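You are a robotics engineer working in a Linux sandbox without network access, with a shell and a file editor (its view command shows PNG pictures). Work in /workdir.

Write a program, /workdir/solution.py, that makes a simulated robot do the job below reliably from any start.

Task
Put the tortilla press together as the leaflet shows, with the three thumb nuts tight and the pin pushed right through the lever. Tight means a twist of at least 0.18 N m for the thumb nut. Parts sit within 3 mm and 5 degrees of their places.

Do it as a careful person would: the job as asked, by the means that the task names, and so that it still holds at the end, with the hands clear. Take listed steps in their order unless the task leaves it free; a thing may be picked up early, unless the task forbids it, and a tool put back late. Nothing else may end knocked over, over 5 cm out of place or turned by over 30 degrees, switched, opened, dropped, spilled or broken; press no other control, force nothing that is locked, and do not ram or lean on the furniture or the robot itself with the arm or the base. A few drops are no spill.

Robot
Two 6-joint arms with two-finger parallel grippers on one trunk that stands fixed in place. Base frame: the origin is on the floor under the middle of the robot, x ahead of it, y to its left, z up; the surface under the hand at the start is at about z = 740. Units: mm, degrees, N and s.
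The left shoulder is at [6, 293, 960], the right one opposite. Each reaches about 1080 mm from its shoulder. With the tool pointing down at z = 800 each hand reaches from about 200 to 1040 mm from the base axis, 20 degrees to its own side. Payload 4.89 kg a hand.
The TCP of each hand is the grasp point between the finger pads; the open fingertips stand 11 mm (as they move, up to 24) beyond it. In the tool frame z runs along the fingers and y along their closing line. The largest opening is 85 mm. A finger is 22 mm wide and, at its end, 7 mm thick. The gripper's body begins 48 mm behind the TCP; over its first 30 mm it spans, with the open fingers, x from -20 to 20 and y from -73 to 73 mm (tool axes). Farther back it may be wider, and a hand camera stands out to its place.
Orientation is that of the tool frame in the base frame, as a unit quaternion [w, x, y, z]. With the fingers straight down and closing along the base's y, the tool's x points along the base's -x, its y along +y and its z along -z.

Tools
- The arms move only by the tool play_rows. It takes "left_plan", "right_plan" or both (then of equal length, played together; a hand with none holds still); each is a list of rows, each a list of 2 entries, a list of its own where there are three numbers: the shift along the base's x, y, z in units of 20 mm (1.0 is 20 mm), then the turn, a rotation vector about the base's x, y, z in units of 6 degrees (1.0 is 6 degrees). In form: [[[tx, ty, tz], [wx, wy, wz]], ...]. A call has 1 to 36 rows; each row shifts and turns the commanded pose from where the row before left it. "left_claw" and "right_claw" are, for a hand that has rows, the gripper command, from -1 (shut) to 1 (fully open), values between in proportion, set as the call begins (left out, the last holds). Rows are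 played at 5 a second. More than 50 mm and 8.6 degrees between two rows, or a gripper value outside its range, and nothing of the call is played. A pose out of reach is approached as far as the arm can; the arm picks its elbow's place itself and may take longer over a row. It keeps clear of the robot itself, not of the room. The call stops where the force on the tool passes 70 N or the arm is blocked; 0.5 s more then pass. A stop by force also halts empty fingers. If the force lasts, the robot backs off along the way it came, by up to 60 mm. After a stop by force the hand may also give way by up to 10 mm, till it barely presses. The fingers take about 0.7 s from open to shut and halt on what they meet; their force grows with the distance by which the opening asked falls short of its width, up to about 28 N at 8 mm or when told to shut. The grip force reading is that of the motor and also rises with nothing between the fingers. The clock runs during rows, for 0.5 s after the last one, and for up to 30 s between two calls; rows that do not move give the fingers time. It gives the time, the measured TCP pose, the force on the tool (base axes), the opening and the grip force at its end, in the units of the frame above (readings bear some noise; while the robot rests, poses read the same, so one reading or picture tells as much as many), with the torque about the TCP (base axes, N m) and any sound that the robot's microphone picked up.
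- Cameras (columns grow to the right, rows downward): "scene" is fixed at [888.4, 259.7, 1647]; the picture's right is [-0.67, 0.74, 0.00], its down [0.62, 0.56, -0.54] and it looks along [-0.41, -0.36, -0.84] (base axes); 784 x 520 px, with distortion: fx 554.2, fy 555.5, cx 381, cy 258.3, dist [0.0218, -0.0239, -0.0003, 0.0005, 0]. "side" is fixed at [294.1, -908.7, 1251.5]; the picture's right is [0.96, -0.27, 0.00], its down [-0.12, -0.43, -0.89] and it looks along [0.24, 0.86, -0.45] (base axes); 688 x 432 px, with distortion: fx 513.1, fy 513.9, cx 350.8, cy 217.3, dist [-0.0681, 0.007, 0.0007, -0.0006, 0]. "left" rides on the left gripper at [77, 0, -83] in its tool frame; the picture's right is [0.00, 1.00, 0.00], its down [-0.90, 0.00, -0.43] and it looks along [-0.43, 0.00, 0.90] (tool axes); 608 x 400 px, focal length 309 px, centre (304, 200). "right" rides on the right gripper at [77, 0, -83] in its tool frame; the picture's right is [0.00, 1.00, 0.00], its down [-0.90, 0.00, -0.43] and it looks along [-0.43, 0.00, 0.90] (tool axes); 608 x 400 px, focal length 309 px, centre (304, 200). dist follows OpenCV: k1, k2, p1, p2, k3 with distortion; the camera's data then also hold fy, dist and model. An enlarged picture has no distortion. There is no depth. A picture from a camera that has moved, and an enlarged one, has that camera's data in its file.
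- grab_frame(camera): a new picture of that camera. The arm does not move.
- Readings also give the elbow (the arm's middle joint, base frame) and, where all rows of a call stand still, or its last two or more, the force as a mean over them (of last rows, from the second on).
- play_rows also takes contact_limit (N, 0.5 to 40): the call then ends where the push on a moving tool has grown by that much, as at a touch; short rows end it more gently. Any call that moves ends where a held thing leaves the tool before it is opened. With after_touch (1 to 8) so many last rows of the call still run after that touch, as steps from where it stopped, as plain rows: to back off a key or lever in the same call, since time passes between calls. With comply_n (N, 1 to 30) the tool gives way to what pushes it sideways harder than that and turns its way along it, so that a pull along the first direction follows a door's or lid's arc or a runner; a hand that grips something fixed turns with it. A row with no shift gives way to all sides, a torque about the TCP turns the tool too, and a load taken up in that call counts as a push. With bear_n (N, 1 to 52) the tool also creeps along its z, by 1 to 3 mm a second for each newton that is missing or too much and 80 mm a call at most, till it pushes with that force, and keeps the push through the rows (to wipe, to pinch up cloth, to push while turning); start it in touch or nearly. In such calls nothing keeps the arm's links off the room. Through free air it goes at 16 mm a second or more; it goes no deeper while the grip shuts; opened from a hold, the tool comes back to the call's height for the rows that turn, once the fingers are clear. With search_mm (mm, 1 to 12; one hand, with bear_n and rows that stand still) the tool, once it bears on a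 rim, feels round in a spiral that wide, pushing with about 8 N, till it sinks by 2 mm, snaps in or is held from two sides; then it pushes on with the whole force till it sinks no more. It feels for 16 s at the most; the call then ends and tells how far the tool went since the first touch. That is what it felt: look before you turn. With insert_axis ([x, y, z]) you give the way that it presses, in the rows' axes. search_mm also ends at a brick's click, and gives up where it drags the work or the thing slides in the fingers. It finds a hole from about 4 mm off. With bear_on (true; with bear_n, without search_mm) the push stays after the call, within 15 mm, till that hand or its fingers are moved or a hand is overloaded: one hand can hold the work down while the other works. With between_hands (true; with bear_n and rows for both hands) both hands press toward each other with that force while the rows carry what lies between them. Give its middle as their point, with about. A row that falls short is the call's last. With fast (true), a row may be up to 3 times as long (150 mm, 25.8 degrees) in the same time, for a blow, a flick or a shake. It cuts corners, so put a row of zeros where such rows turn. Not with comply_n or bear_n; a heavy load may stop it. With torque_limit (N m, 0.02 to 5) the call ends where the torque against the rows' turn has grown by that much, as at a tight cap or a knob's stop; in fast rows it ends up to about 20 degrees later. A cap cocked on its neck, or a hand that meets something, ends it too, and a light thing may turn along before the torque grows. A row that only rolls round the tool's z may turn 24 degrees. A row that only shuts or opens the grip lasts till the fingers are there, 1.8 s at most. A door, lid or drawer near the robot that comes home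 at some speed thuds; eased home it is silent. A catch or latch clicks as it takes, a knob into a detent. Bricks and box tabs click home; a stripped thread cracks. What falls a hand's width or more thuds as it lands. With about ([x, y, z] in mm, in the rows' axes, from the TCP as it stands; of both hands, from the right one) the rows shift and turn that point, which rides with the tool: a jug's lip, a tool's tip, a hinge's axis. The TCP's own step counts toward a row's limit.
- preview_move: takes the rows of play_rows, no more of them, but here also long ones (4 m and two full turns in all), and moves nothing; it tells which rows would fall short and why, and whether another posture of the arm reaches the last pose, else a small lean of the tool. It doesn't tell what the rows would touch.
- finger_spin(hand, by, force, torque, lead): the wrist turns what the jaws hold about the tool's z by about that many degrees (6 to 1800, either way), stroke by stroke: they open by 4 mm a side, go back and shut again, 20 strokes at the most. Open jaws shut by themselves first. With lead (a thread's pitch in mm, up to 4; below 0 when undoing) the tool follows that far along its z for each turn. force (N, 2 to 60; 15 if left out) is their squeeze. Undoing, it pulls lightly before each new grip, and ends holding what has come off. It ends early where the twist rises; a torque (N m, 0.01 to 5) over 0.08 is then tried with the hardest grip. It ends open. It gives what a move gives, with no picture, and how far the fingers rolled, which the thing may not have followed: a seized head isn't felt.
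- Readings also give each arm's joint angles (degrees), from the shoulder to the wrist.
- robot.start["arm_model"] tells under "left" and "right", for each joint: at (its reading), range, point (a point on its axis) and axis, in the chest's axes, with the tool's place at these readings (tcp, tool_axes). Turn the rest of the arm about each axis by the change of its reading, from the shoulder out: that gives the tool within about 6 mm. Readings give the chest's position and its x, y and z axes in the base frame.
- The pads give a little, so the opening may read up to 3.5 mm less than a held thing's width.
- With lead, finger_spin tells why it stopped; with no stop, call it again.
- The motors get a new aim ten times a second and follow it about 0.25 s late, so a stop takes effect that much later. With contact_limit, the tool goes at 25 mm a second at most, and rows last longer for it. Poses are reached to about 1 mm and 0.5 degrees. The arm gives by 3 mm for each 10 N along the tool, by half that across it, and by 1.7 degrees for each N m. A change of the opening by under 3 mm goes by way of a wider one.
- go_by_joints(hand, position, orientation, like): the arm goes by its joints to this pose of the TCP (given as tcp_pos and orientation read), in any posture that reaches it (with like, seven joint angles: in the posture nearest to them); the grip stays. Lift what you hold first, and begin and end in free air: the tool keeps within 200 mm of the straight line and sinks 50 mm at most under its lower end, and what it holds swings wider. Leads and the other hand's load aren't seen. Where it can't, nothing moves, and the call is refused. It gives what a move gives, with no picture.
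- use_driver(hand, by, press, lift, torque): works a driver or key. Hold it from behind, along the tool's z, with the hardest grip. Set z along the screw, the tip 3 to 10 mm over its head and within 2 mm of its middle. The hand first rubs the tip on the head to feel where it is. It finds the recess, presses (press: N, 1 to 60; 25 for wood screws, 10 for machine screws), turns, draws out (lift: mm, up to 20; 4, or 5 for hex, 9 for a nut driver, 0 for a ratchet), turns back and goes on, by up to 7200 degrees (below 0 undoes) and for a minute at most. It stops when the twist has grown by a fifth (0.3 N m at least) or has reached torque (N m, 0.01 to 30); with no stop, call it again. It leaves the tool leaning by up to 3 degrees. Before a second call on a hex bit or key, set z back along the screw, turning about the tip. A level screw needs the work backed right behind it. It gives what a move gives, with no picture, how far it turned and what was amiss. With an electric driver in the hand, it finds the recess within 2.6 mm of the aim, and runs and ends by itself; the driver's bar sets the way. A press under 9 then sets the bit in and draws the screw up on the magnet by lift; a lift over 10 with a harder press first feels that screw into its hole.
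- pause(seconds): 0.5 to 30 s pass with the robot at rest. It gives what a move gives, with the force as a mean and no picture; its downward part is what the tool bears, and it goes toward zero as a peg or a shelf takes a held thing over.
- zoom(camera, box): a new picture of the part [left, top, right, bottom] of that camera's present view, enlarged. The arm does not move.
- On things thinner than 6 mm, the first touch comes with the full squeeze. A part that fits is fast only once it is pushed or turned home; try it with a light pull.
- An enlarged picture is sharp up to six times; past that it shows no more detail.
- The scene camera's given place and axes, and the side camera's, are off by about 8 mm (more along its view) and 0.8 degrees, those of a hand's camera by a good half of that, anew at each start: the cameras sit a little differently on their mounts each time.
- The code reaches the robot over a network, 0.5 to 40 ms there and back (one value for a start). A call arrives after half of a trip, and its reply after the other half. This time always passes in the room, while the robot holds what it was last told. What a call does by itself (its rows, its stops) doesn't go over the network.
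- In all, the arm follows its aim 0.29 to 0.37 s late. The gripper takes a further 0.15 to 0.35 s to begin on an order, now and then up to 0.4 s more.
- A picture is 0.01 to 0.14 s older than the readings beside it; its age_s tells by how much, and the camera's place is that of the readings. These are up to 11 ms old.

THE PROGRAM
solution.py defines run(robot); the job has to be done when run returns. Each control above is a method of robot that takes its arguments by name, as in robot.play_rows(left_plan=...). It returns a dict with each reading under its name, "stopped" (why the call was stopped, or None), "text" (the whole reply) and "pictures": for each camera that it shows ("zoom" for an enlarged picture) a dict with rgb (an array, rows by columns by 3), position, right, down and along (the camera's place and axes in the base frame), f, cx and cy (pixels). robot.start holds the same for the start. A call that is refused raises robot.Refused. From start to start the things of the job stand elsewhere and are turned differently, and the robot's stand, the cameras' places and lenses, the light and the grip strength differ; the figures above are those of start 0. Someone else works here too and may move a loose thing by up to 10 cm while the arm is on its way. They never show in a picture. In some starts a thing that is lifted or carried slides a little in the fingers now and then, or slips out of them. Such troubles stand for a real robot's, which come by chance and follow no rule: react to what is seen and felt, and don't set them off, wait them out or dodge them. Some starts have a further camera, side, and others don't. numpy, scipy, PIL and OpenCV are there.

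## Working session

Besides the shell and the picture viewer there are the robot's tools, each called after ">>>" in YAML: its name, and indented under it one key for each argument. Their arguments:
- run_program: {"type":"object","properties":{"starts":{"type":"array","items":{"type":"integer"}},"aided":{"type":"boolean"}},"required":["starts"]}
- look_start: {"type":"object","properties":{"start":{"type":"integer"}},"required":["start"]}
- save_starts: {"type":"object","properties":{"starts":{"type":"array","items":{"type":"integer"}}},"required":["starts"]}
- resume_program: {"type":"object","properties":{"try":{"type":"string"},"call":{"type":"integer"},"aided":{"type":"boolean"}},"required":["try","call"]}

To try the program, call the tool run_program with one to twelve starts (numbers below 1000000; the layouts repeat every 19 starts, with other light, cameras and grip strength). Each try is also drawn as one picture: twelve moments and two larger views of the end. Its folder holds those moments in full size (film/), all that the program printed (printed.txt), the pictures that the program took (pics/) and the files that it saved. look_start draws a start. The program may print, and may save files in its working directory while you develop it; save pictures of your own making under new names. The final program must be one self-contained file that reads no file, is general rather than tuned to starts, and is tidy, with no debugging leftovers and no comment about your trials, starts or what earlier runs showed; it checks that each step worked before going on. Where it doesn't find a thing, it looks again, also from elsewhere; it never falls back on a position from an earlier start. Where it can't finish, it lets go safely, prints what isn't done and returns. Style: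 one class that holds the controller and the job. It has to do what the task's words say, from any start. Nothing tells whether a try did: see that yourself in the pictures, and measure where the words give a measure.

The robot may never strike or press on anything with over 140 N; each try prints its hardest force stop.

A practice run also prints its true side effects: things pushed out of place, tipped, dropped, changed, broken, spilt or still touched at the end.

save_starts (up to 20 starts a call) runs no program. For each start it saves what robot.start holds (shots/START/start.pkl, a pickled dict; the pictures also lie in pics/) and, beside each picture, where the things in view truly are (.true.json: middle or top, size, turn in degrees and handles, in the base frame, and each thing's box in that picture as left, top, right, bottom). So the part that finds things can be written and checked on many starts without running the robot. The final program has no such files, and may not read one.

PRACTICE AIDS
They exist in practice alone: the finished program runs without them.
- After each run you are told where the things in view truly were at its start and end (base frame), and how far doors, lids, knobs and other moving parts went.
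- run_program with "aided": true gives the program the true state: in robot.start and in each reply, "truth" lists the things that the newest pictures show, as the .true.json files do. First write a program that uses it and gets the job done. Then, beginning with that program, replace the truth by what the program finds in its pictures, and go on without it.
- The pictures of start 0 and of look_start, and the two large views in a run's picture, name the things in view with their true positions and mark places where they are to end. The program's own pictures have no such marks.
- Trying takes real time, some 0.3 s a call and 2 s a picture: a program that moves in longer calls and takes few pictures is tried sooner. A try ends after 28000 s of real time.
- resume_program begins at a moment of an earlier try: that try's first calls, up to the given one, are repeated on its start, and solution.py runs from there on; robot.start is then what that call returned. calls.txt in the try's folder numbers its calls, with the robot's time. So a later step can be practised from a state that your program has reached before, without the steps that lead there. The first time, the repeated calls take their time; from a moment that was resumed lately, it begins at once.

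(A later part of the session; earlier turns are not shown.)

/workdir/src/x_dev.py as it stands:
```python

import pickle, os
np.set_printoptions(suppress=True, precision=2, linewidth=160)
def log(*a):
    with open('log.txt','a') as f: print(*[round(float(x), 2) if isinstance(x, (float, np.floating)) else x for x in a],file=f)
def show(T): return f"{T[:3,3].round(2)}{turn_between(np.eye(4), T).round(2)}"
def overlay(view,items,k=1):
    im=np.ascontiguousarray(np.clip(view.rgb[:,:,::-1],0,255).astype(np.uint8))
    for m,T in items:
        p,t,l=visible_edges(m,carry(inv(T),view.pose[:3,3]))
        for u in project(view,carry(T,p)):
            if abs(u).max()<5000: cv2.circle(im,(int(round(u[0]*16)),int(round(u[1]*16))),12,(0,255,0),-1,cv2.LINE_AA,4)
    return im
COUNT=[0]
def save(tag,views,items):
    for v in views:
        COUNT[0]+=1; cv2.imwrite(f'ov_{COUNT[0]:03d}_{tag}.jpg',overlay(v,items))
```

```bash
cd /workdir; cat runs/007*/log.txt; tail -3 runs/007*/calls.txt
```

```text
calibrated right [498.47 -22.92 739.79][-0.   -0.01 -1.04] [-3.06 -1.81 -1.99][-0.26  0.53 -0.34] 0.78
calibrated left [498.19 -23.34 741.34][-0.   -0.   -1.25] [-2.62  1.37 -3.61][ 0.69 -0.12  0.43] 0.62
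look plate [411.15 207.88 749.76][ 0.23  0.19 -1.98] 0.73
  settle [-0.9   0.28  0.   -0.04 -0.19 -0.01]
  settle [-0.4  -0.62  0.    0.2  -0.11 -0.01]
  settle [ 0.2   0.28  0.    0.2  -0.11 -0.01]
 at grasp [ 0.3  -0.12  0.46  0.2  -0.11 -0.01] (array([-0.4, -0.1, -0.5]), [-0.02, 0.0, 0.01], 44.4, 0.0, 53.7)
 shut (array([ 0.4, -0.4,  0. ]), [-0.27, -0.42, 0.08], 29.9, 37.9, 55.4)
 lifted (array([-0.4,  0. , -3.1]), [0.0, 0.02, -0.03], 29.9, 37.5, 56.4)
 lifted (array([ 0.1, -0.6, -4.3]), [0.02, -0.03, 0.03], 29.9, 37.3, 57.5)
 inhand plate [ 0.02  0.85 -0.04  0.2   0.42  0.07] 0.61 centre [-0.02  7.19 20.93]
 inhand plate [ 0.26  0.12 -0.2  -0.33 -0.61  0.09] 0.7 centre [ 0.24  7.31 20.73]
  settle [-0.85 -0.27  0.    0.37 -0.16 -0.13]
  settle [ 0.94 -0.53  0.   -0.45 -0.15 -0.13]
  settle [-0.18  0.63  0.    0.37 -0.   -0.13]
  settle [ 0.14 -0.13  0.   -0.45 -0.15 -0.13]
  settle [-0.08  0.43  0.    0.37 -0.   -0.13]
 down stopped in row 16 (l [ 0.31  0.34  0.54  0.03 -0.12 -0.04] (array([-1. ,  0.9, -1. ]), [-0.09, 0.22, -0.08], 29.9, 37.7, 68.3)
look block [590.99 202.83 757.68][ 0.68  0.85 -1.85] 0.87
  settle [-0.1   0.49  0.    0.29 -0.46  0.29]
  settle [0.1  0.29 0.   0.22 0.27 0.38]
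 at grasp [ 0.4  -0.21  0.13  0.14  0.19  0.38] (array([-0.2, -0.4,  0.7]), [-0.01, -0.01, 0.02], 69.8, 0.2, 80.8)
 shut (array([-0.2, -0.5, -0.5]), [0.0, 0.0, 0.03], 55.1, 37.4, 83.1)
 lifted (array([-0.2, -0.4,  0.2]), [-0.02, -0.01, -0.03], 55.1, 37.8, 84.2)
 lifted (array([ 0.,  0., -1.]), [0.02, 0.03, 0.02], 55.1, 37.1, 85.4)
 inhand block [-0.97  1.    0.96 -0.25 -0.74  0.28] 0.88 centre [-1.12  1.36 17.04]
 inhand block [ 0.05 -0.05 -0.1  -0.23  0.17 -0.01] 0.89 centre [-1.08  1.31 16.94]
  settle [-0.32 -0.29  0.    0.17  0.02 -0.01]
 down stopped in row 22 (l [ 0.82  1.67  1.85 -0.09  0.1  -0.17] (array([ 0.3, -0.7,  1.7]), [0.07, 0.06, 0.01], 55.1, 37.1, 93.9)
look nut [ 475.96 -206.07  755.3 ][ 0.07  2.19 24.12] 0.84
  settle [-0.87 -0.23  0.    0.12 -0.16  0.17]
  settle [-0.47  0.77  0.    0.12 -0.16  0.17]
  settle [-0.47  0.77  0.    0.12 -0.16  0.17]
  settle [ 0.13 -0.83  0.    0.12 -0.16  0.17]
  settle [-0.47  0.57  0.    0.12 -0.16  0.17]
 at grasp [ 0.73  0.77  0.68  0.12 -0.16  0.17] (array([-0.4,  0.3,  0. ]), [-0.01, 0.0, 0.01], 40.7, 0.1, 112.2)
 shut (array([0.2, 0.7, 0.7]), [0.0, -0.01, -0.01], 27.7, 38.5, 113.6)
 lifted (array([0.3, 0.3, 0. ]), [0.02, 0.05, 0.0], 27.7, 38.5, 114.7)
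 lifted (array([-0.5,  0.5,  0.8]), [0.0, 0.03, 0.01], 0.2, 7.7, 115.7)
 inhand nut [ 0.58 -0.26  0.03 -0.01 -0.05 -0.62] 0.04 centre [-0.12  0.63 19.31]
 inhand nut [ 0.03 -0.79  0.02 -0.06 -0.02 -0.05] 0.08 centre [-0.09 -0.17 19.33]
  settle [ 0.44 -0.11  0.   -0.21  0.23  0.25]
 down None [-0.79 -0.39 -3.14  0.26 -0.09 -0.21] (array([ 0.8,  0.1, -0.5]), [0.02, -0.04, 0.02], 0.2, 23.1, 121.1)
86 119.5 s grab_frame
87 121.1 s play_rows
88 121.2 s grab_frame
```

```bash
cd /workdir; ls -la . src runs; cat mk.sh; wc -l src/*.py *.py
```

```text
.:
total 136
drwxr-xr-x  8 agent agent  4096 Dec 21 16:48 .
drwxr-xr-x 22 root  root   4096 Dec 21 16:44 ..
-rw-r--r--  1 agent agent  2948 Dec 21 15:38 ba.py
-rw-r--r--  1 agent agent  1870 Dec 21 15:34 devlib.py
-rw-r--r--  1 agent agent   922 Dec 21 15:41 dv.py
-rw-r--r--  1 agent agent  2026 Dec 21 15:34 exp1.py
-rw-r--r--  1 agent agent  1079 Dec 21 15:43 exp2.py
-rw-r--r--  1 agent agent  2566 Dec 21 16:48 exp3.py
-rw-r--r--  1 agent agent   809 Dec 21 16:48 exp3a.py
-rw-r--r--  1 agent agent  1259 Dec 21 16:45 exp4.py
-rw-r--r--  1 agent agent  1626 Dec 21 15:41 geo.pkl
-rw-r--r--  1 agent agent  2909 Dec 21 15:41 geo.py
-rw-r--r--  1 agent agent  5514 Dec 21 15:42 geo2.py
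-rw-r--r--  1 agent agent   377 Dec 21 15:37 m.py
-rw-r--r--  1 agent agent    51 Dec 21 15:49 mk.sh
-rw-r--r--  1 agent agent   771 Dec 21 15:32 mont.py
-rw-r--r--  1 agent agent   407 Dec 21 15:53 o.py
drwxr-xr-x  2 agent agent  4096 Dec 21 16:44 pics
drwxr-xr-x  8 agent agent  4096 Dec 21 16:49 runs
drwxr-xr-x 21 agent agent  4096 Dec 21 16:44 shots
-rw-r--r--  1 agent agent 30716 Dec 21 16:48 solution.py
drwxr-xr-x  2 agent agent  4096 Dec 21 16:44 src
drwxr-xr-x  3 agent agent  4096 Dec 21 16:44 start0
-rw-r--r--  1 agent agent   514 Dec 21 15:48 t1.py
-rw-r--r--  1 agent agent   366 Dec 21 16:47 t2.py
drwxr-xr-x  2 agent agent  4096 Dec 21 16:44 view

runs:
total 32
drwxr-xr-x 8 agent agent 4096 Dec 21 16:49 .
drwxr-xr-x 8 agent agent 4096 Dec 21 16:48 ..
drwxr-xr-x 2 agent agent 4096 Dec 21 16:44 002_start5
drwxr-xr-x 2 agent agent 4096 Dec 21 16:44 003_start1
drwxr-xr-x 2 agent agent 4096 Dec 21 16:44 004_start1
drwxr-xr-x 2 agent agent 4096 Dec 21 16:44 005_start1
drwxr-xr-x 4 agent agent 4096 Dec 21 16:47 006_start3
drwxr-xr-x 4 agent agent 4096 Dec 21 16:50 007_start1

src:
total 48
drwxr-xr-x 2 agent agent 4096 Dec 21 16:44 .
drwxr-xr-x 8 agent agent 4096 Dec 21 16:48 ..
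-rw-r--r-- 1 agent agent 6850 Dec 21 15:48 a_geom.py
-rw-r--r-- 1 agent agent 4605 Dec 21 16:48 b_models.py
-rw-r--r-- 1 agent agent 6750 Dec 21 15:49 c_edges.py
-rw-r--r-- 1 agent agent 2432 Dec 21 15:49 e_arm.py
-rw-r--r-- 1 agent agent 5893 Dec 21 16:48 g_ctl.py
-rw-r--r-- 1 agent agent  811 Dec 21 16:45 x_dev.py
cat src/[a-h]_*.py src/x_dev.py "$@" > solution.py
  170 src/a_geom.py
   88 src/b_models.py
  131 src/c_edges.py
   51 src/e_arm.py
  109 src/g_ctl.py
   17 src/x_dev.py
   35 ba.py
   38 devlib.py
   16 dv.py
   33 exp1.py
   22 exp2.py
   42 exp3.py
   17 exp3a.py
   24 exp4.py
   53 geo.py
   70 geo2.py
    8 m.py
   15 mont.py
    8 o.py
  625 solution.py
    8 t1.py
    6 t2.py
 1586 total
```

```bash
cd /workdir; cat src/a_geom.py src/b_models.py
```

```text
import functools
import itertools
from types import SimpleNamespace

import cv2
import numpy as np
from scipy.spatial.transform import Rotation

X, Y, Z = np.eye(3)


# ---------------------------------------------------------------- poses (4 x 4, mm)

def unit(v):
    return v / np.maximum(np.linalg.norm(v, axis=-1, keepdims=True), 1e-9)


def shift(*v):
    pose = np.eye(4)
    pose[:3, 3] = np.hstack(v)
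    return pose


def turn(axis, degrees=1.0):
    pose = np.eye(4)
    pose[:3, :3] = Rotation.from_rotvec(np.multiply(axis, degrees), degrees=True).as_matrix()
    return pose


def frame(x, y, z, origin):
    pose = np.eye(4)
    pose[:3] = np.column_stack([x, y, z, origin])
    return pose


def inv(pose):
    return np.linalg.inv(pose)


def carry(pose, points):
    return np.asarray(points, float) @ pose[:3, :3].T + pose[:3, 3]


def turn_between(a, b):
    """The rotation vector, in degrees and base axes, that turns pose a into pose b."""
    return Rotation.from_matrix(b[:3, :3] @ a[:3, :3].T).as_rotvec(degrees=True)


def nudge(pose, twist, centre):
    """The pose shifted by twist[:3] and turned about centre by twist[3:] degrees."""
    return shift(centre + twist[:3]) @ turn(twist[3:]) @ shift(-centre) @ pose


def heading(v):
    return np.degrees(np.arctan2(v[1], v[0]))


def wrap(degrees):
    return (degrees + 180.0) % 360.0 - 180.0


def lean(v):
    """The angle of a unit vector from straight up."""
    return np.degrees(np.arccos(np.clip(v[2], -1, 1)))


# ---------------------------------------------------------------- shapes

def prism(outline, axis, low, high, paint):
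    """A convex outline in the two other coordinates, drawn out along one coordinate axis."""
    outline = np.asarray(outline, float)
    ends = [np.insert(outline, axis, at, axis=1) for at in (low, high)]
    corners = np.vstack(ends)
    nexts = [np.roll(end, -1, axis=0) for end in ends]
    sides = unit(np.cross(nexts[0] - ends[0], np.eye(3)[axis]))
    sides *= np.sign(np.sum(sides * (ends[0] - corners.mean(0)), axis=1))[:, None]
    normals = np.vstack([sides, -np.eye(3)[axis], np.eye(3)[axis]])
    edges = [*zip(ends[0], nexts[0]), *zip(ends[1], nexts[1]), *zip(*ends)]
    return SimpleNamespace(corners=corners, normals=normals, offsets=(corners @ normals.T).max(0),
                           edges=edges, paint=paint, round=None)


def box(xs, ys, zs, paint):
    return prism([(xs[0], ys[0]), (xs[1], ys[0]), (xs[1], ys[1]), (xs[0], ys[1])], 2, *zs, paint)


def rod(axis, at, low, high, radii, paint, rims=()):
    """A cylinder or cone along a coordinate axis; rims lists the ends (0, 1) that show an edge."""
    radii = np.broadcast_to(np.asarray(radii, float), 2)
    along = np.eye(3)[axis]
    centres = np.array([np.insert(np.asarray(at, float), axis, v) for v in (low, high)])
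    angles = np.arange(12) * np.pi / 6
    spokes = np.insert(np.column_stack([np.cos(angles), np.sin(angles)]), axis, 0, axis=1)
    corners = np.vstack([c + r * spokes for c, r in zip(centres, radii)])
    normals = np.vstack([unit(spokes + along * (radii[0] - radii[1]) / (high - low)), -along, along])
    offsets = (corners @ normals.T).max(0)
    offsets[:12] -= 0.05 * radii.max()
    edges = [e for end in rims for e in ring(axis, at, (low, high)[end], radii[end])]
    return SimpleNamespace(corners=corners, normals=normals, offsets=offsets, edges=edges,
                           paint=paint, round=(centres, radii))


def ring(axis, at, level, radius):
    count = 16 if radius < 6 else 32
    angles = np.arange(count + 1) * 2 * np.pi / count
    flat = np.add(at, radius / np.cos(np.pi / count) * np.column_stack([np.cos(angles), np.sin(angles)]))
    points = np.insert(flat, axis, level, axis=1)
    return list(zip(points[:-1], points[1:]))


def depth_in(solids, points):
    """How deep each point lies in the solids; below zero, about how far it is from them."""
    return np.max([(s.offsets - points @ s.normals.T).min(-1) for s in solids], axis=0)


def shape(solids, holes=(), spacing=2.5, **more):
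    """A part's model: its solids, and points with directions on every edge that can show."""
    points, tangents, line = [], [], []
    edges = [e for s in solids for e in s.edges]
    for k, (a, b) in enumerate([*edges, *itertools.chain(*holes)]):
        length = np.linalg.norm(b - a)
        count = max(1, int(length / (spacing * max(1, length / 100))))
        on_edge = a + (b - a) * (np.arange(count)[:, None] + 0.5) / count
        tangent = (b - a) / length
        if k < len(edges) and length > 3:
            u = unit(np.cross(tangent, [0.31, 0.53, 0.79]))
            angles = (np.arange(48) + 0.37) * np.pi / 24
            around = 0.4 * (np.outer(np.cos(angles), u) + np.outer(np.sin(angles), np.cross(tangent, u)))
            filled = (depth_in(solids, on_edge[:, None] + around) > 0).mean(1)
            on_edge = on_edge[(np.abs(filled - 0.5) > 0.03) & (filled < 0.9)]
        points.extend(on_edge)
        tangents.extend([tangent] * len(on_edge))
        line.extend([k] * len(on_edge))
    corners = np.vstack([s.corners for s in solids])
    return SimpleNamespace(solids=solids, points=np.reshape(points, (-1, 3)), line=np.array(line, int),
                           tangents=np.reshape(tangents, (-1, 3)), corners=corners,
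                           middle=(corners.min(0) + corners.max(0)) / 2, **more)


def hidden(solids, eye, points):
    """Whether a solid stands between the eye and each point."""
    result = np.zeros(len(points), bool)
    for s in solids:
        room = s.offsets - 0.15 - s.normals @ eye
        rate = (points - eye) @ s.normals.T
        at = room / np.where(np.abs(rate) < 1e-9, 1e-9, rate)
        enter = np.where(rate <= -1e-9, at, 0).max(1)
        leave = np.where(rate > -1e-9, at, 1).min(1)
        result |= enter < np.minimum(leave, 1)
    return result


def visible_edges(model, eye):
    """Points and directions of the edges and round outlines that an eye in the part's frame sees."""
    points, tangents, line = [model.points], [model.tangents], [model.line]
    for k, s in enumerate(model.solids):
        if s.round is not None:
            (a, b), radii = s.round
            side = unit(np.cross(b - a, eye - a))
            count = max(2, int(np.linalg.norm(b - a) / 2))
            share = (np.arange(count)[:, None] + 0.5) / count
            for sign in (-1, 1):
                p, q = a + sign * radii[0] * side, b + sign * radii[1] * side
                points.append(p + (q - p) * share)
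                tangents.append(np.tile(unit(q - p), (count, 1)))
                line.append(np.full(count, 1000 + 2 * k + (sign > 0)))
    points, tangents, line = np.vstack(points), np.vstack(tangents), np.concatenate(line)
    seen = ~hidden(model.solids, eye, points)
    return points[seen], tangents[seen], line[seen]


# ---------------------------------------------------------------- the parts
# The press's frame: x runs from the fork to the hinge, z up, the origin under the base's middle.

def base_shape():
    solids = [box((-132.4, 132.4), (-85, 85), (0, 25), "dark"),
              prism([(76.5, 25), (86.7, 25), (86.7, 38.3), (84.2, 40.8), (76.5, 40.8)], 1, -55, 55, "dark"),
              box((86.7, 96), (-55, 55), (25, 30.5), "dark"),
              prism([(96, 25), (131.4, 25), (131.4, 40.8), (98.5, 40.8), (96, 38.3)], 1, -55, 55, "dark"),
              rod(2, (114.5, 0), 40.8, 66.2, 2.95, "steel", [1])]
    for side in (-1, 1):
        solids += [rod(2, (114.5, 34.1 * side), 40.8, 47, 3, "steel"),
                   rod(2, (-111, 60.2 * side), 25, 49.7, 2.95, "steel", [1])]
    return shape(solids)


def plate_shape():
    ridge = [(-59.3, 18.5), (59.3, 18.5), (59.3, 37.6), (23.9, 52.6), (-23.9, 52.6), (-59.3, 37.6)]
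    ear = [(75.5, 0), (108.2, 0), (112.2, 4), (112.2, 14.5), (108.2, 18.5), (75.5, 18.5)]
    return shape([box((-75, 75.5), (-75.6, 75.6), (0, 18.5), "light"), prism(ridge, 0, -2.3, 27.5, "dark"),
                  prism(ear, 1, -75.6, -56.6, "light"), prism(ear, 1, 56.6, 75.6, "light"),
                  rod(1, (103.2, 10), -56.6, 56.6, 4, "steel")])


def block_shape():
    holes = [ring(2, (10.45, y), z, 3.95) for y in (-34.1, 0, 34.1) for z in (-6, 6)]
    return shape([box((-27.5, 27.5), (-48, 48), (-6, 6), "dark")], holes)


def fork_shape():
    solids = [box((-17, 17), (-76, 76), (0, 11.6), "dark"), box((-17, 17), (-24, 24), (11.6, 51.8), "dark"),
              box((-17, 17), (-24, -12), (51.8, 80), "dark"), box((-17, 17), (12, 24), (51.8, 80), "dark")]
    holes = [ring(2, (0, y), z, 4) for y in (-60.3, 60.3) for z in (0, 11.6)]
    return shape(solids, holes + [ring(1, (0, 64.3), y, 4.7) for y in (-24, -12, 12, 24)])


def lever_shape():
    solids = [box((-123, 59), (-10.9, 10.9), (-10.9, 10.9), "light"), rod(0, (0, 0), 59, 72, 8.1, "red"),
              rod(0, (0, 0), 72, 104, (8.1, 10.7), "red"), rod(0, (0, 0), 104, 116, 10.7, "red"),
              rod(0, (0, 0), 116, 123.5, (10.7, 5), "red", [1])]
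    return shape(solids, [ring(1, (-112, 0), y, 4.8) for y in (-10.9, 10.9)])


def pin_shape():
    return shape([rod(0, (0, 0), -19.5, 0, 9.4, "black", [0, 1]), rod(0, (0, 0), 0, 51.7, 4, "steel"),
                  rod(0, (0, 0), 51.7, 58.4, (4, 1.9), "steel", [1])], spacing=1.5)


def nut_shape():
    angles = np.arange(49) * np.pi / 24
    outline = (13.3 + 0.55 * np.cos(12 * angles))[:, None] * np.column_stack([np.cos(angles), np.sin(angles)])
    rims = [np.insert(outline, 2, z, axis=1) for z in (-3.5, 8.5)]
    return shape([rod(2, (0, 0), -3.5, 8.5, 13.6, "brass"), rod(2, (0, 0), -8.5, -3.5, 8, "brass", [0])],
                 [list(zip(rim, rim[1:])) for rim in rims] + [ring(2, (0, 0), z, 3.3) for z in (-8.5, 8.5)])


PARTS = {"base": base_shape(), "plate": plate_shape(), "block": block_shape(), "fork": fork_shape(),
         "lever": lever_shape(), "pin": pin_shape(), "nut": nut_shape()}


# ---------------------------------------------------------------- the hand

CAMERA = frame(Y, unit(np.array([-0.9027, 0, -0.4303])), unit(np.array([-0.4303, 0, 0.9027])), (77, 0, -83))
DOWN = turn(Y, 180)


def tip_reach(gap):
    """How far the fingertips stand beyond the TCP at this opening."""
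    return np.sqrt(57.5 ** 2 - (gap / 2 - 5.7) ** 2) - 33


@functools.cache
def hand_shape(gap):
    """The gripper, its camera and the wrist in the tool's frame, at an opening in whole mm."""
    pad, tip = gap / 2, tip_reach(gap)
    out, back = 64 + 0.09 * gap, -63 - 0.3 * gap
    solids = [box((-20, 20), (-42, 42), (-100, -48), "black"), box((-40, 40), (-40, 40), (-200, -100), "black"),
              box((-56, -29), (-18, 18), (-124, -83), "black")]
    for outline, width in (([(pad, tip), (pad + 7.5, tip), (pad + 7.5, tip - 7), (pad, tip - 7)], 11),
                           ([(pad, tip - 6), (pad + 13.5, tip - 6), (pad + 13.5, tip - 39), (pad, tip - 39)], 11),
                           ([(pad, tip - 37), (pad + 14, tip - 37), (pad + 32, tip - 46), (out, back),
                             (out - 4, back - 8), (8, -90)], 14),
                           ([(pad, tip - 42), (pad + 14, tip - 42), (20, -80), (7, -85)], 18)):
        solids += [prism(np.multiply(outline, (side, 1)), 0, -width, width, "black") for side in (-1, 1)]
    seen = list(solids)
    solids += [box((40, 102), (-16, 16), (-126, -82), "black"), box((-62, 62), (-62, 62), (-310, -190), "black")]
    return shape(solids, spacing=4, in_view=seen)
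```

```bash
cd /workdir; cat src/c_edges.py src/e_arm.py
```

```text
# ---------------------------------------------------------------- pictures

def make_view(picture, mount=np.eye(4)):
    """A picture with its camera's pose; mount corrects the camera's place on the hand."""
    axes = Rotation.from_matrix(np.column_stack([picture[k] for k in ("right", "down", "along")]))
    told = frame(*axes.as_matrix().T, picture["position"])
    return SimpleNamespace(rgb=cv2.GaussianBlur(picture["rgb"].astype(np.float32), (0, 0), 0.7), told=told,
                           pose=told @ mount, f=picture["f"], centre=np.array([picture["cx"], picture["cy"]]) - 0.5,
                           blockers=[])


def project(view, points):
    local = (points - view.pose[:3, 3]) @ view.pose[:3, :3]
    return view.f * local[..., :2] / np.maximum(local[..., 2:], 1.0) + view.centre


def sample(image, pixels):
    flat = pixels.reshape(len(pixels), -1, 2).astype(np.float32)
    values = cv2.remap(image, flat, None, cv2.INTER_LINEAR, borderMode=cv2.BORDER_REPLICATE)
    return values.reshape(pixels.shape[:-1] + image.shape[2:])


def inside(view, pixels, margin=0):
    return np.all((pixels >= margin) & (pixels <= np.array(view.rgb.shape[1::-1]) - 1 - margin), axis=-1)


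def match_edges(model, pose, view, reach, others=()):
    """Seeks the picture's edge across each visible model edge, up to reach mm away.

    Gives the model points, the way across each edge, the miss along it in mm, and a weight.
    """
    eye = view.pose[:3, 3]
    points, tangents, line = visible_edges(model, carry(inv(pose), eye))
    points, tangents = carry(pose, points), tangents @ pose[:3, :3].T
    keep = inside(view, project(view, points), 3) & ((points - eye) @ view.pose[:3, 2] > 20)
    keep &= np.abs(np.sum(tangents * unit(points - eye), axis=1)) < 0.97
    for solids, at in [*view.blockers, *others]:
        back = inv(at)
        keep[keep] = ~hidden(solids, carry(back, eye), carry(back, points[keep]))
    points, tangents, line = points[keep], tangents[keep], line[keep]
    if len(points) < 6:
        return None
    across = unit(np.cross(points - eye, tangents))
    pixels = project(view, points)
    along = unit(project(view, points + tangents) - pixels)
    normal = along[:, ::-1] * [-1, 1]
    scale = np.sum((project(view, points + across) - pixels) * normal, axis=1)
    normal, scale = normal * np.sign(scale)[:, None], np.abs(scale)
    half = int(np.ceil(max(2.0, reach * np.median(scale))))
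    steps = np.arange(-half - 2, half + 3)
    spots = (pixels[:, None, None] + steps[:, None, None] * normal[:, None, None]
             + np.array([-1.5, 0, 1.5])[:, None] * along[:, None, None])
    colours = sample(view.rgb, spots).mean(2)
    slope = np.linalg.norm(colours[:, 2:] - colours[:, :-2], axis=2)
    contrast = slope / (np.linalg.norm(colours[:, 1:-1], axis=2) + 40)
    peak = (slope[:, 1:-1] >= slope[:, :-2]) & (slope[:, 1:-1] > slope[:, 2:])
    merit = peak * np.tanh(contrast[:, 1:-1] / 0.12) * np.exp(-1.2 * (steps[2:-2] / half) ** 2)
    best, rows = merit.argmax(1), np.arange(len(points))
    left, top, right = (slope[rows, best + k] for k in range(3))
    offset = steps[best + 2] + np.clip(0.5 * (right - left) / np.maximum(2 * top - left - right, 1e-6), -0.5, 0.5)
    weight = peak[rows, best] * np.clip((contrast[rows, best + 1] - 0.015) / 0.06, 0, 1)
    return SimpleNamespace(points=points, across=across, miss=offset / scale, weight=weight, scale=scale, line=line)


def edge_equations(match, centre, reach):
    """The normal equations for a twist about centre that brings the model onto the matched edges."""
    rows = np.hstack([match.across, np.radians(np.cross(match.points - centre, match.across))])
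    spread = 0.12 + 0.4 / match.scale
    weight = match.weight / spread ** 2 / (1 + (match.miss / np.maximum(0.3 * reach, spread)) ** 2) ** 2
    weight /= np.maximum(1, np.bincount(match.line)[match.line] / 8) ** 0.5
    return rows.T @ (rows * weight[:, None]), rows.T @ (weight * match.miss)


def stiffness(spreads, axes=np.eye(3)):
    """How firmly a pose is believed, from its spreads along (mm) and about (degrees) these axes."""
    both = np.kron(np.eye(2), axes)
    return both @ np.diag(1 / np.square(spreads, dtype=float)) @ both.T


def twist_between(a, b, point):
    """The twist about a point of the part that leads from its pose a to its pose b."""
    return np.r_[carry(b, point) - carry(a, point), turn_between(a, b)]


def fit(model, guess, views, reaches, belief, others=(), start=None):
    """Draws the model onto the pictures' edges, seeking them less far away in each round."""
    pose = guess if start is None else start
    for reach in reaches:
        centre = carry(pose, model.middle)
        left, right = belief.copy(), belief @ twist_between(pose, guess, model.middle)
        for view in views:
            match = match_edges(model, pose, view, reach, others)
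            if match:
                terms = edge_equations(match, centre, reach)
                left, right = left + terms[0], right + terms[1]
        pose = nudge(pose, np.linalg.solve(left, right), centre)
    return pose


def support(model, pose, views, others=()):
    """The share of the model's visible edges that the pictures bear out."""
    matches = [m for m in (match_edges(model, pose, view, 2.0, others) for view in views) if m]
    good = sum(np.sum(m.weight * np.exp(-0.5 * (m.miss / (0.35 + 0.5 / m.scale)) ** 2)) for m in matches)
    return good / (sum(len(m.miss) for m in matches) + 10)


def fit_mount(model, guess, views, belief):
    """Fits one still part and the camera's place on the hand together, from views all round it."""
    pose, mount = guess, np.eye(4)
    for reach in (12, 10, 8, 6, 5, 4, 3, 2, 2, 1.5, 1, 1, 1):
        centre = carry(pose, model.middle)
        left, right = np.zeros((12, 12)), np.zeros(12)
        left[:6, :6], left[6:, 6:] = belief, stiffness([1, 1, 1, 0.15, 0.15, 0.15])
        right[:6] = belief @ twist_between(pose, guess, model.middle)
        for view in views:
            view.pose = view.told @ mount
            match = match_edges(model, pose, view, reach)
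            if match:
                axes = view.pose[:3, :3]
                camera = np.kron(np.eye(2), axes)
                camera[:3, 3:] = np.radians(np.cross(axes.T, centre - view.pose[:3, 3]).T)
                both = np.hstack([np.eye(6), -camera])
                terms = edge_equations(match, centre, reach)
                left, right = left + both.T @ terms[0] @ both, right + both.T @ terms[1]
        step = np.linalg.solve(left, right)
        pose, mount = nudge(pose, step[:6], centre), mount @ shift(step[6:9]) @ turn(step[9:])
    for view in views:
        view.pose = view.told @ mount
    return pose, mount


# ---------------------------------------------------------------- the arms

JOINTS = (0, 1, 3, 4, 5, 6)


def arm_chain(model, chest):
    """An arm's six turning joints in the base frame, at the readings of the start."""
    pick = {key: np.array(model[key], float)[list(JOINTS)] for key in ("at", "range", "point", "axis")}
    axes = Rotation.from_matrix(np.transpose(model["tool_axes"])).as_matrix()
    return SimpleNamespace(at=pick["at"], range=pick["range"], points=carry(chest, pick["point"]),
                           axes=unit(pick["axis"] @ chest[:3, :3].T), tool=chest @ frame(*axes.T, model["tcp"]))


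def forward(chain, angles):
    """The tool's pose at these joint angles, and a point on and the axis of each joint."""
    turns = Rotation.from_rotvec(chain.axes * (angles - chain.at)[:, None], degrees=True).as_matrix()
    pose, points, axes = np.eye(4), [], []
    for rotation, point, axis in zip(turns, chain.points, chain.axes):
        points.append(carry(pose, point))
        axes.append(pose[:3, :3] @ axis)
        pose = pose @ frame(*rotation.T, point - rotation @ point)
    return pose @ chain.tool, np.array(points), np.array(axes)


def joints_for(chain, goal):
    """Joint angles, in the start's posture, that reach the goal well within their ranges; else None."""
    angles = chain.at.copy()
    spin = turn_between(chain.tool, goal)[2]
    angles[5] += spin * chain.axes[5, 2]
    for _ in range(40):
        pose, points, axes = forward(chain, angles)
        miss = twist_between(pose, goal, np.zeros(3))
        if np.abs(miss).max() < 0.05:
            angles[5] = wrap(angles[5])
            room = min((angles - chain.range[:, 0]).min(), (chain.range[:, 1] - angles).min())
            return angles if room > 6 and angles[2] > 20 and 25 < angles[4] < 155 else None
        step = np.linalg.lstsq(np.vstack([np.radians(np.cross(axes, pose[:3, 3] - points)).T, axes.T]), miss)[0]
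        angles += step / max(1.0, np.abs(step).max() / 25)
    return None


def rows_along(poses, mm=45.0, degrees=8.0):
    """The rows of play_rows that lead through these poses."""
    rows = []
    for a, b in zip(poses, poses[1:]):
        way, spin = b[:3, 3] - a[:3, 3], turn_between(a, b)
        count = int(max(1, np.ceil(np.linalg.norm(way) / mm), np.ceil(np.linalg.norm(spin) / degrees)))
        rows += [[(way / count / 20).tolist(), (spin / count / 6).tolist()]] * count
    return rows
```

```bash
cd /workdir; cat src/g_ctl.py src/x_dev.py exp3.py exp3a.py dv.py m.py o.py
```

```text
STILL = [[0, 0, 0], [0, 0, 0]]


class PressBuilder:
    def __init__(self, robot):
        self.robot = robot
        self.reading = robot.start
        chest = frame(*np.array(robot.start["chest axes"]), robot.start["chest position"])
        self.chain = {hand: arm_chain(robot.start["arm_model"][hand], chest) for hand in ("left", "right")}
        self.mount = {hand: np.eye(4) for hand in self.chain}
        self.bias = {hand: np.zeros(6) for hand in self.chain}
        self.table = 740.0

    # ------------------------------------------------------------ readings and moves

    def read_pose(self, hand):
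        w, x, y, z = self.reading[hand + "_orientation"]
        return frame(*Rotation.from_quat([x, y, z, w]).as_matrix().T, self.reading[hand + "_tcp_pos"])

    def tool(self, hand):
        """The tool's pose, with the reading's offset from the hand camera's place taken out."""
        pose = self.read_pose(hand)
        return nudge(pose, self.bias[hand], pose[:3, 3])

    def gap(self, hand):
        return self.reading[hand + "_finger_gap"]

    def play(self, hand, rows, gap=None, **options):
        """Plays rows for one hand; gap is the opening to ask for. Tells why it stopped early, if it did."""
        if gap is not None:
            options[hand + "_claw"] = float(np.clip(gap / 42.5 - 1, -1, 1))
        for first in range(0, len(rows), 36):
            self.reading = self.robot.play_rows(**{hand + "_plan": rows[first:first + 36]}, **options)
            if self.reading["stopped"]:
                break
        return self.reading["stopped"]

    def move(self, hand, *poses, gap=None, mm=45.0, degrees=8.0, **options):
        return self.play(hand, rows_along([self.tool(hand), *poses], mm, degrees), gap, **options)

    def travel(self, hand, goal, over=0.0, gap=None):
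        """Goes to the goal by way of the height over, turning the wrist the way that its joints allow."""
        here, chain = self.tool(hand), self.chain[hand]
        start = np.array(self.reading[hand + "_joint angles"])[list(JOINTS)]
        end = joints_for(chain, goal)
        level = max(over, min(here[2, 3], goal[2, 3]))
        a, b = (shift(0, 0, max(0, level - pose[2, 3])) @ pose for pose in (here, goal))
        path = [a] if a[2, 3] > here[2, 3] + 1 else []
        parts = int(np.abs(end - start).max() // 60) + 1
        for share in np.arange(1, parts) / parts:
            between = forward(chain, start + share * (end - start))[0]
            between[:3, 3] = a[:3, 3] + share * (b[:3, 3] - a[:3, 3])
            path.append(between)
        path += [b, goal] if b[2, 3] > goal[2, 3] + 1 else [goal]
        return self.move(hand, *path, gap=gap)

    def settle(self, hand, goal, point=(0, 0, 0), way=Z, within=0.55):
        """Corrects the tool's pose till a point that rides with it is where the goal puts it, across way."""
        for attempt in range(5):
            miss = twist_between(self.tool(hand), goal, point)
            miss[:3] -= way * (miss[:3] @ way)
            log('  settle', miss)
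            if np.linalg.norm(miss[:3]) < within + 0.05 * attempt and np.abs(miss[3:]).max() < 0.4:
                break
            miss[3:] *= np.abs(miss[3:]) > 0.3
            self.move(hand, nudge(self.tool(hand), 0.7 * miss, carry(self.tool(hand), point)))

    # ------------------------------------------------------------ looking

    def picture(self, hand, points=None):
        """A view from the hand's camera, enlarged round these points if any are given."""
        box = None
        if points is not None:
            lens = self.robot.start["pictures"][hand] if 'pictures' in self.robot.start and hand in self.robot.start["pictures"] else dict(f=308.7)
            size = np.array([608, 400])
            whole = SimpleNamespace(pose=self.tool(hand) @ CAMERA @ self.mount[hand], f=lens["f"], centre=size / 2)
            pixels = np.clip(project(whole, points), 0, size)
            share = max(((np.ptp(pixels, axis=0) + 30) / size).max(), 0.2)
            if share < 0.85:
                corner = np.clip((pixels.min(0) + pixels.max(0) - share * size) / 2, 0, size * (1 - share))
                box = [int(v) for v in (*corner, *(corner + share * size))]
        reply = self.robot.zoom(camera=hand, box=box) if box else self.robot.grab_frame(camera=hand)
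        view = make_view(reply["pictures"]["zoom" if box else hand], self.mount[hand])
        view.tool = view.told @ inv(CAMERA)
        view.blockers = [(hand_shape(round(self.gap(hand))).in_view, view.tool)]
        self.bias[hand] = twist_between(self.read_pose(hand), view.tool, np.zeros(3))
        return view

    @staticmethod
    def viewpoint(target, yaw, pitch, distance):
        """The tool pose from which the camera looks at the target, pitch degrees off straight down."""
        camera = turn(Z, yaw) @ turn(Y, 25.5 - pitch) @ DOWN @ CAMERA
        camera[:3, 3] = target - distance * camera[:3, 2]
        return camera @ inv(CAMERA)

    def calibrate(self, hand):
        views, middle = [], carry(self.base, (0, 0, 30))
        side = 1 if hand == "right" else -1
        for yaw, pitch, distance, aside in ((0, 5, 380, -170), (0, 5, 380, 170), (80, 45, 330, 0), (0, 40, 260, 0),
                                            (-80, 30, 330, 0), (-20, 5, 240, 0)):
            self.travel(hand, self.viewpoint(middle + aside * side * Y, side * yaw, pitch, distance), gap=85)
            views.append(self.picture(hand, carry(self.base, PARTS["base"].corners)))
        self.base, self.mount[hand] = fit_mount(PARTS["base"], self.base, views, stiffness([20, 20, 5, .01, .01, 5]))
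        log('calibrated', hand, show(self.base), show(self.mount[hand]), support(PARTS["base"], self.base, views))

    def park(self, hand):
        side = 1 if hand == "left" else -1
        self.travel(hand, shift(480, 480 * side, 1050) @ DOWN, over=950, gap=85)

import pickle, os
np.set_printoptions(suppress=True, precision=2, linewidth=160)
def log(*a):
    with open('log.txt','a') as f: print(*[round(float(x), 2) if isinstance(x, (float, np.floating)) else x for x in a],file=f)
def show(T): return f"{T[:3,3].round(2)}{turn_between(np.eye(4), T).round(2)}"
def overlay(view,items,k=1):
    im=np.ascontiguousarray(np.clip(view.rgb[:,:,::-1],0,255).astype(np.uint8))
    for m,T in items:
        p,t,l=visible_edges(m,carry(inv(T),view.pose[:3,3]))
        for u in project(view,carry(T,p)):
            if abs(u).max()<5000: cv2.circle(im,(int(round(u[0]*16)),int(round(u[1]*16))),12,(0,255,0),-1,cv2.LINE_AA,4)
    return im
COUNT=[0]
def save(tag,views,items):
    for v in views:
        COUNT[0]+=1; cv2.imwrite(f'ov_{COUNT[0]:03d}_{tag}.jpg',overlay(v,items))

def grasp(tip,approach,closing,width):
    z=np.array(approach,float); y=np.array(closing,float)
    return frame(np.cross(y,z),y,z,np.array(tip)-z*tip_reach(width))
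def F(s,h): return np.array(s.reading[h+'_contact_force']),s.reading[h+'_torque'],s.reading[h+'_finger_gap'],s.reading[h+'_gripper_force'],s.reading['clock']
def look(s,h,name,T,yaw):
    M=PARTS[name]; vs=[]
    for dy,pitch in ((-25,25),(25,25)):
        s.travel(h,s.viewpoint(carry(T,M.middle),yaw+dy,pitch,260),over=930,gap=85)
        vs.append(s.picture(h,carry(T,M.corners)))
    c=[fit(M,T@turn(Z,a),vs,(6,4,3,2,1.5,1,1),stiffness([10,10,5,2,2,5])) for a in ((0,10,20) if name=='nut' else (0,))]
    T2=max(c,key=lambda t:support(M,t,vs))
    log('look',name,show(T2),support(M,T2,vs)); save(name,vs,[(M,T2)])
    return T2
def pick(s,h,name,T,G,w,margin=14):
    goal=T@G
    s.travel(h,shift(0,0,50)@goal,gap=w+margin); s.settle(h,shift(0,0,50)@goal)
    s.move(h,shift(0,0,goal[2,3]-s.tool(h)[2,3])@s.tool(h),mm=15); log(' at grasp',twist_between(s.tool(h),goal,np.zeros(3)),F(s,h))
    held=inv(s.tool(h))@T
    s.play(h,[STILL]*2,gap=0); log(' shut',F(s,h))
    s.move(h,shift(0,0,15)@goal,mm=8); log(' lifted',F(s,h)); s.move(h,shift(0,0,70)@goal); log(' lifted',F(s,h))
    return inhand(s,h,name,held)
def inhand(s,h,name,held):
    M=PARTS[name]; v=s.picture(h,carry(s.tool(h)@held,M.corners)); T0=v.tool@held
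    T=fit(M,T0,[v],(4,3,2,1.5,1,1),stiffness([2,1,1,.5,2,.5] if name!='nut' else [2,1,.5,.5,1,5],v.tool[:3,:3])); h2=inv(v.tool)@T
    log(' inhand',name,twist_between(held,h2,M.middle),support(M,T,[v]),'centre',carry(h2,M.middle)); save('held'+name,[v],[(M,T)])
    return h2
def put(s,h,name,held,seat,hover,pt=(0,0,0)):
    goal=s.base@seat@inv(held)
    s.travel(h,shift(0,0,hover+10)@goal,over=goal[2,3]+hover+40)
    held=inhand(s,h,name,held); goal=s.base@seat@inv(held)
    s.move(h,shift(0,0,hover)@goal); s.settle(h,shift(0,0,hover)@goal,carry(held,pt))
    v=s.picture(h); save('hover'+name,[v],[(PARTS[name],v.tool@held),(PARTS['base'],s.base)])
    here=s.tool(h); r=s.move(h,shift(0,0,-hover-3)@here,mm=1.5,contact_limit=6)
    log(' down',r and r[:20],twist_between(goal,s.tool(h),np.zeros(3)),F(s,h))
    return goal
def release(s,h,w):
    s.play(h,[STILL]*2,gap=w+8); s.move(h,shift(0,0,60)@s.tool(h),mm=20)
def dump(s): pickle.dump({k:v for k,v in vars(s).items() if k in('mount','bias','base','chain')},open('state.pkl','wb'))
def nutseat(s,held,x,y,z,yaw):
    seat=shift(x,y,z); g=s.base@seat@inv(held)
    return seat@turn(Z,yaw-heading(-g[:3,0]))
def run(robot):
    s=PressBuilder(robot)
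    s.base=shift(499,-22,740)@turn(Z,-1)
    s.park('left'); s.calibrate('right'); s.park('right'); s.calibrate('left'); dump(s)
    h='left'
    T=look(s,h,'plate',shift(429,208,748)@turn(Z,-2)@shift(-18.5,0,0),-60)
    held=pick(s,h,'plate',T,grasp((12.6,0,24),-Z,X,30),30)
    put(s,h,'plate',held,shift(-11.85,0,25),20); release(s,h,30)
    T=look(s,h,'block',shift(591,203,754)@turn(Z,-2),-60)
    held=pick(s,h,'block',T,grasp((0,0,-4),-Z,X,55),55)
    put(s,h,'block',held,shift(104.05,0,46.8),29); release(s,h,55)
    s.park(h); h='right'
    T=look(s,h,'nut',shift(476,-205,756.5),0)
    T=shift(T[:3,3])@turn(Z,(heading(T[:3,0])+15)%30-15)
    held=pick(s,h,'nut',T,grasp((0,0,-4),-Z,Y,27),27)
    put(s,h,'nut',held,shift(114.5,0,74.7),4)
    s.picture(h)
import os; os.environ["OMP_NUM_THREADS"]=os.environ["OPENBLAS_NUM_THREADS"]="1"
import glob,json,pickle,sys,time
for f in sorted(glob.glob('/workdir/src/[a-f]_*.py')): exec(compile(open(f).read(),f,'exec'))
np.set_printoptions(suppress=True,precision=2,linewidth=160)
from mont import mont
def loadpic(run,i,cam='*'):
    f=glob.glob(f'/workdir/runs/{run}*/pics/{i:03d}_{cam}.json')[0]
    p=json.load(open(f)); p['rgb']=cv2.imread(f[:-4]+'png')[:,:,::-1]; return p
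def overlay(view,items,k=1):
    im=np.ascontiguousarray(np.clip(view.rgb[:,:,::-1],0,255).astype(np.uint8))
    if k!=1: im=cv2.resize(im,None,fx=k,fy=k,interpolation=cv2.INTER_CUBIC)
    for m,T in items:
        p,t,l=visible_edges(m,carry(inv(T),view.pose[:3,3]))
        for u in (project(view,carry(T,p))+.5)*k-.5:
            if abs(u).max()<5000: cv2.circle(im,(int(round(u[0]*16)),int(round(u[1]*16))),12,(0,255,0),-1,cv2.LINE_AA,4)
    return im
import cv2,sys,glob
from mont import mont
run=glob.glob(f'runs/{sys.argv[1]}*')[0]; cols=int(sys.argv[2]); sc=float(sys.argv[3])
ims=[]
for i in sys.argv[4:]:
    for f in sorted(glob.glob(f'{run}/pics/{int(i):03d}_*.png')):
        im=cv2.imread(f); cv2.putText(im,i,(4,16),0,0.5,(0,255,0),1); ims.append(im)
cv2.imwrite('view/a.png',mont(ims,cols,(int(608*sc),int(400*sc))))
import cv2,sys,glob
from mont import mont
run=sorted(glob.glob(f'runs/{sys.argv[1]}*'))[0]; cols=int(sys.argv[2]); sc=float(sys.argv[3])
ims=[]
for i in sys.argv[4:]:
    for f in sorted(glob.glob(f'{run}/ov_{int(i):03d}_*.jpg')):
        im=cv2.imread(f); cv2.putText(im,f.split('ov_')[-1][:-4],(4,16),0,0.6,(255,255,0),2); ims.append(im)
cv2.imwrite('view/a.png',mont(ims,cols,(int(608*sc),int(400*sc))))
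```

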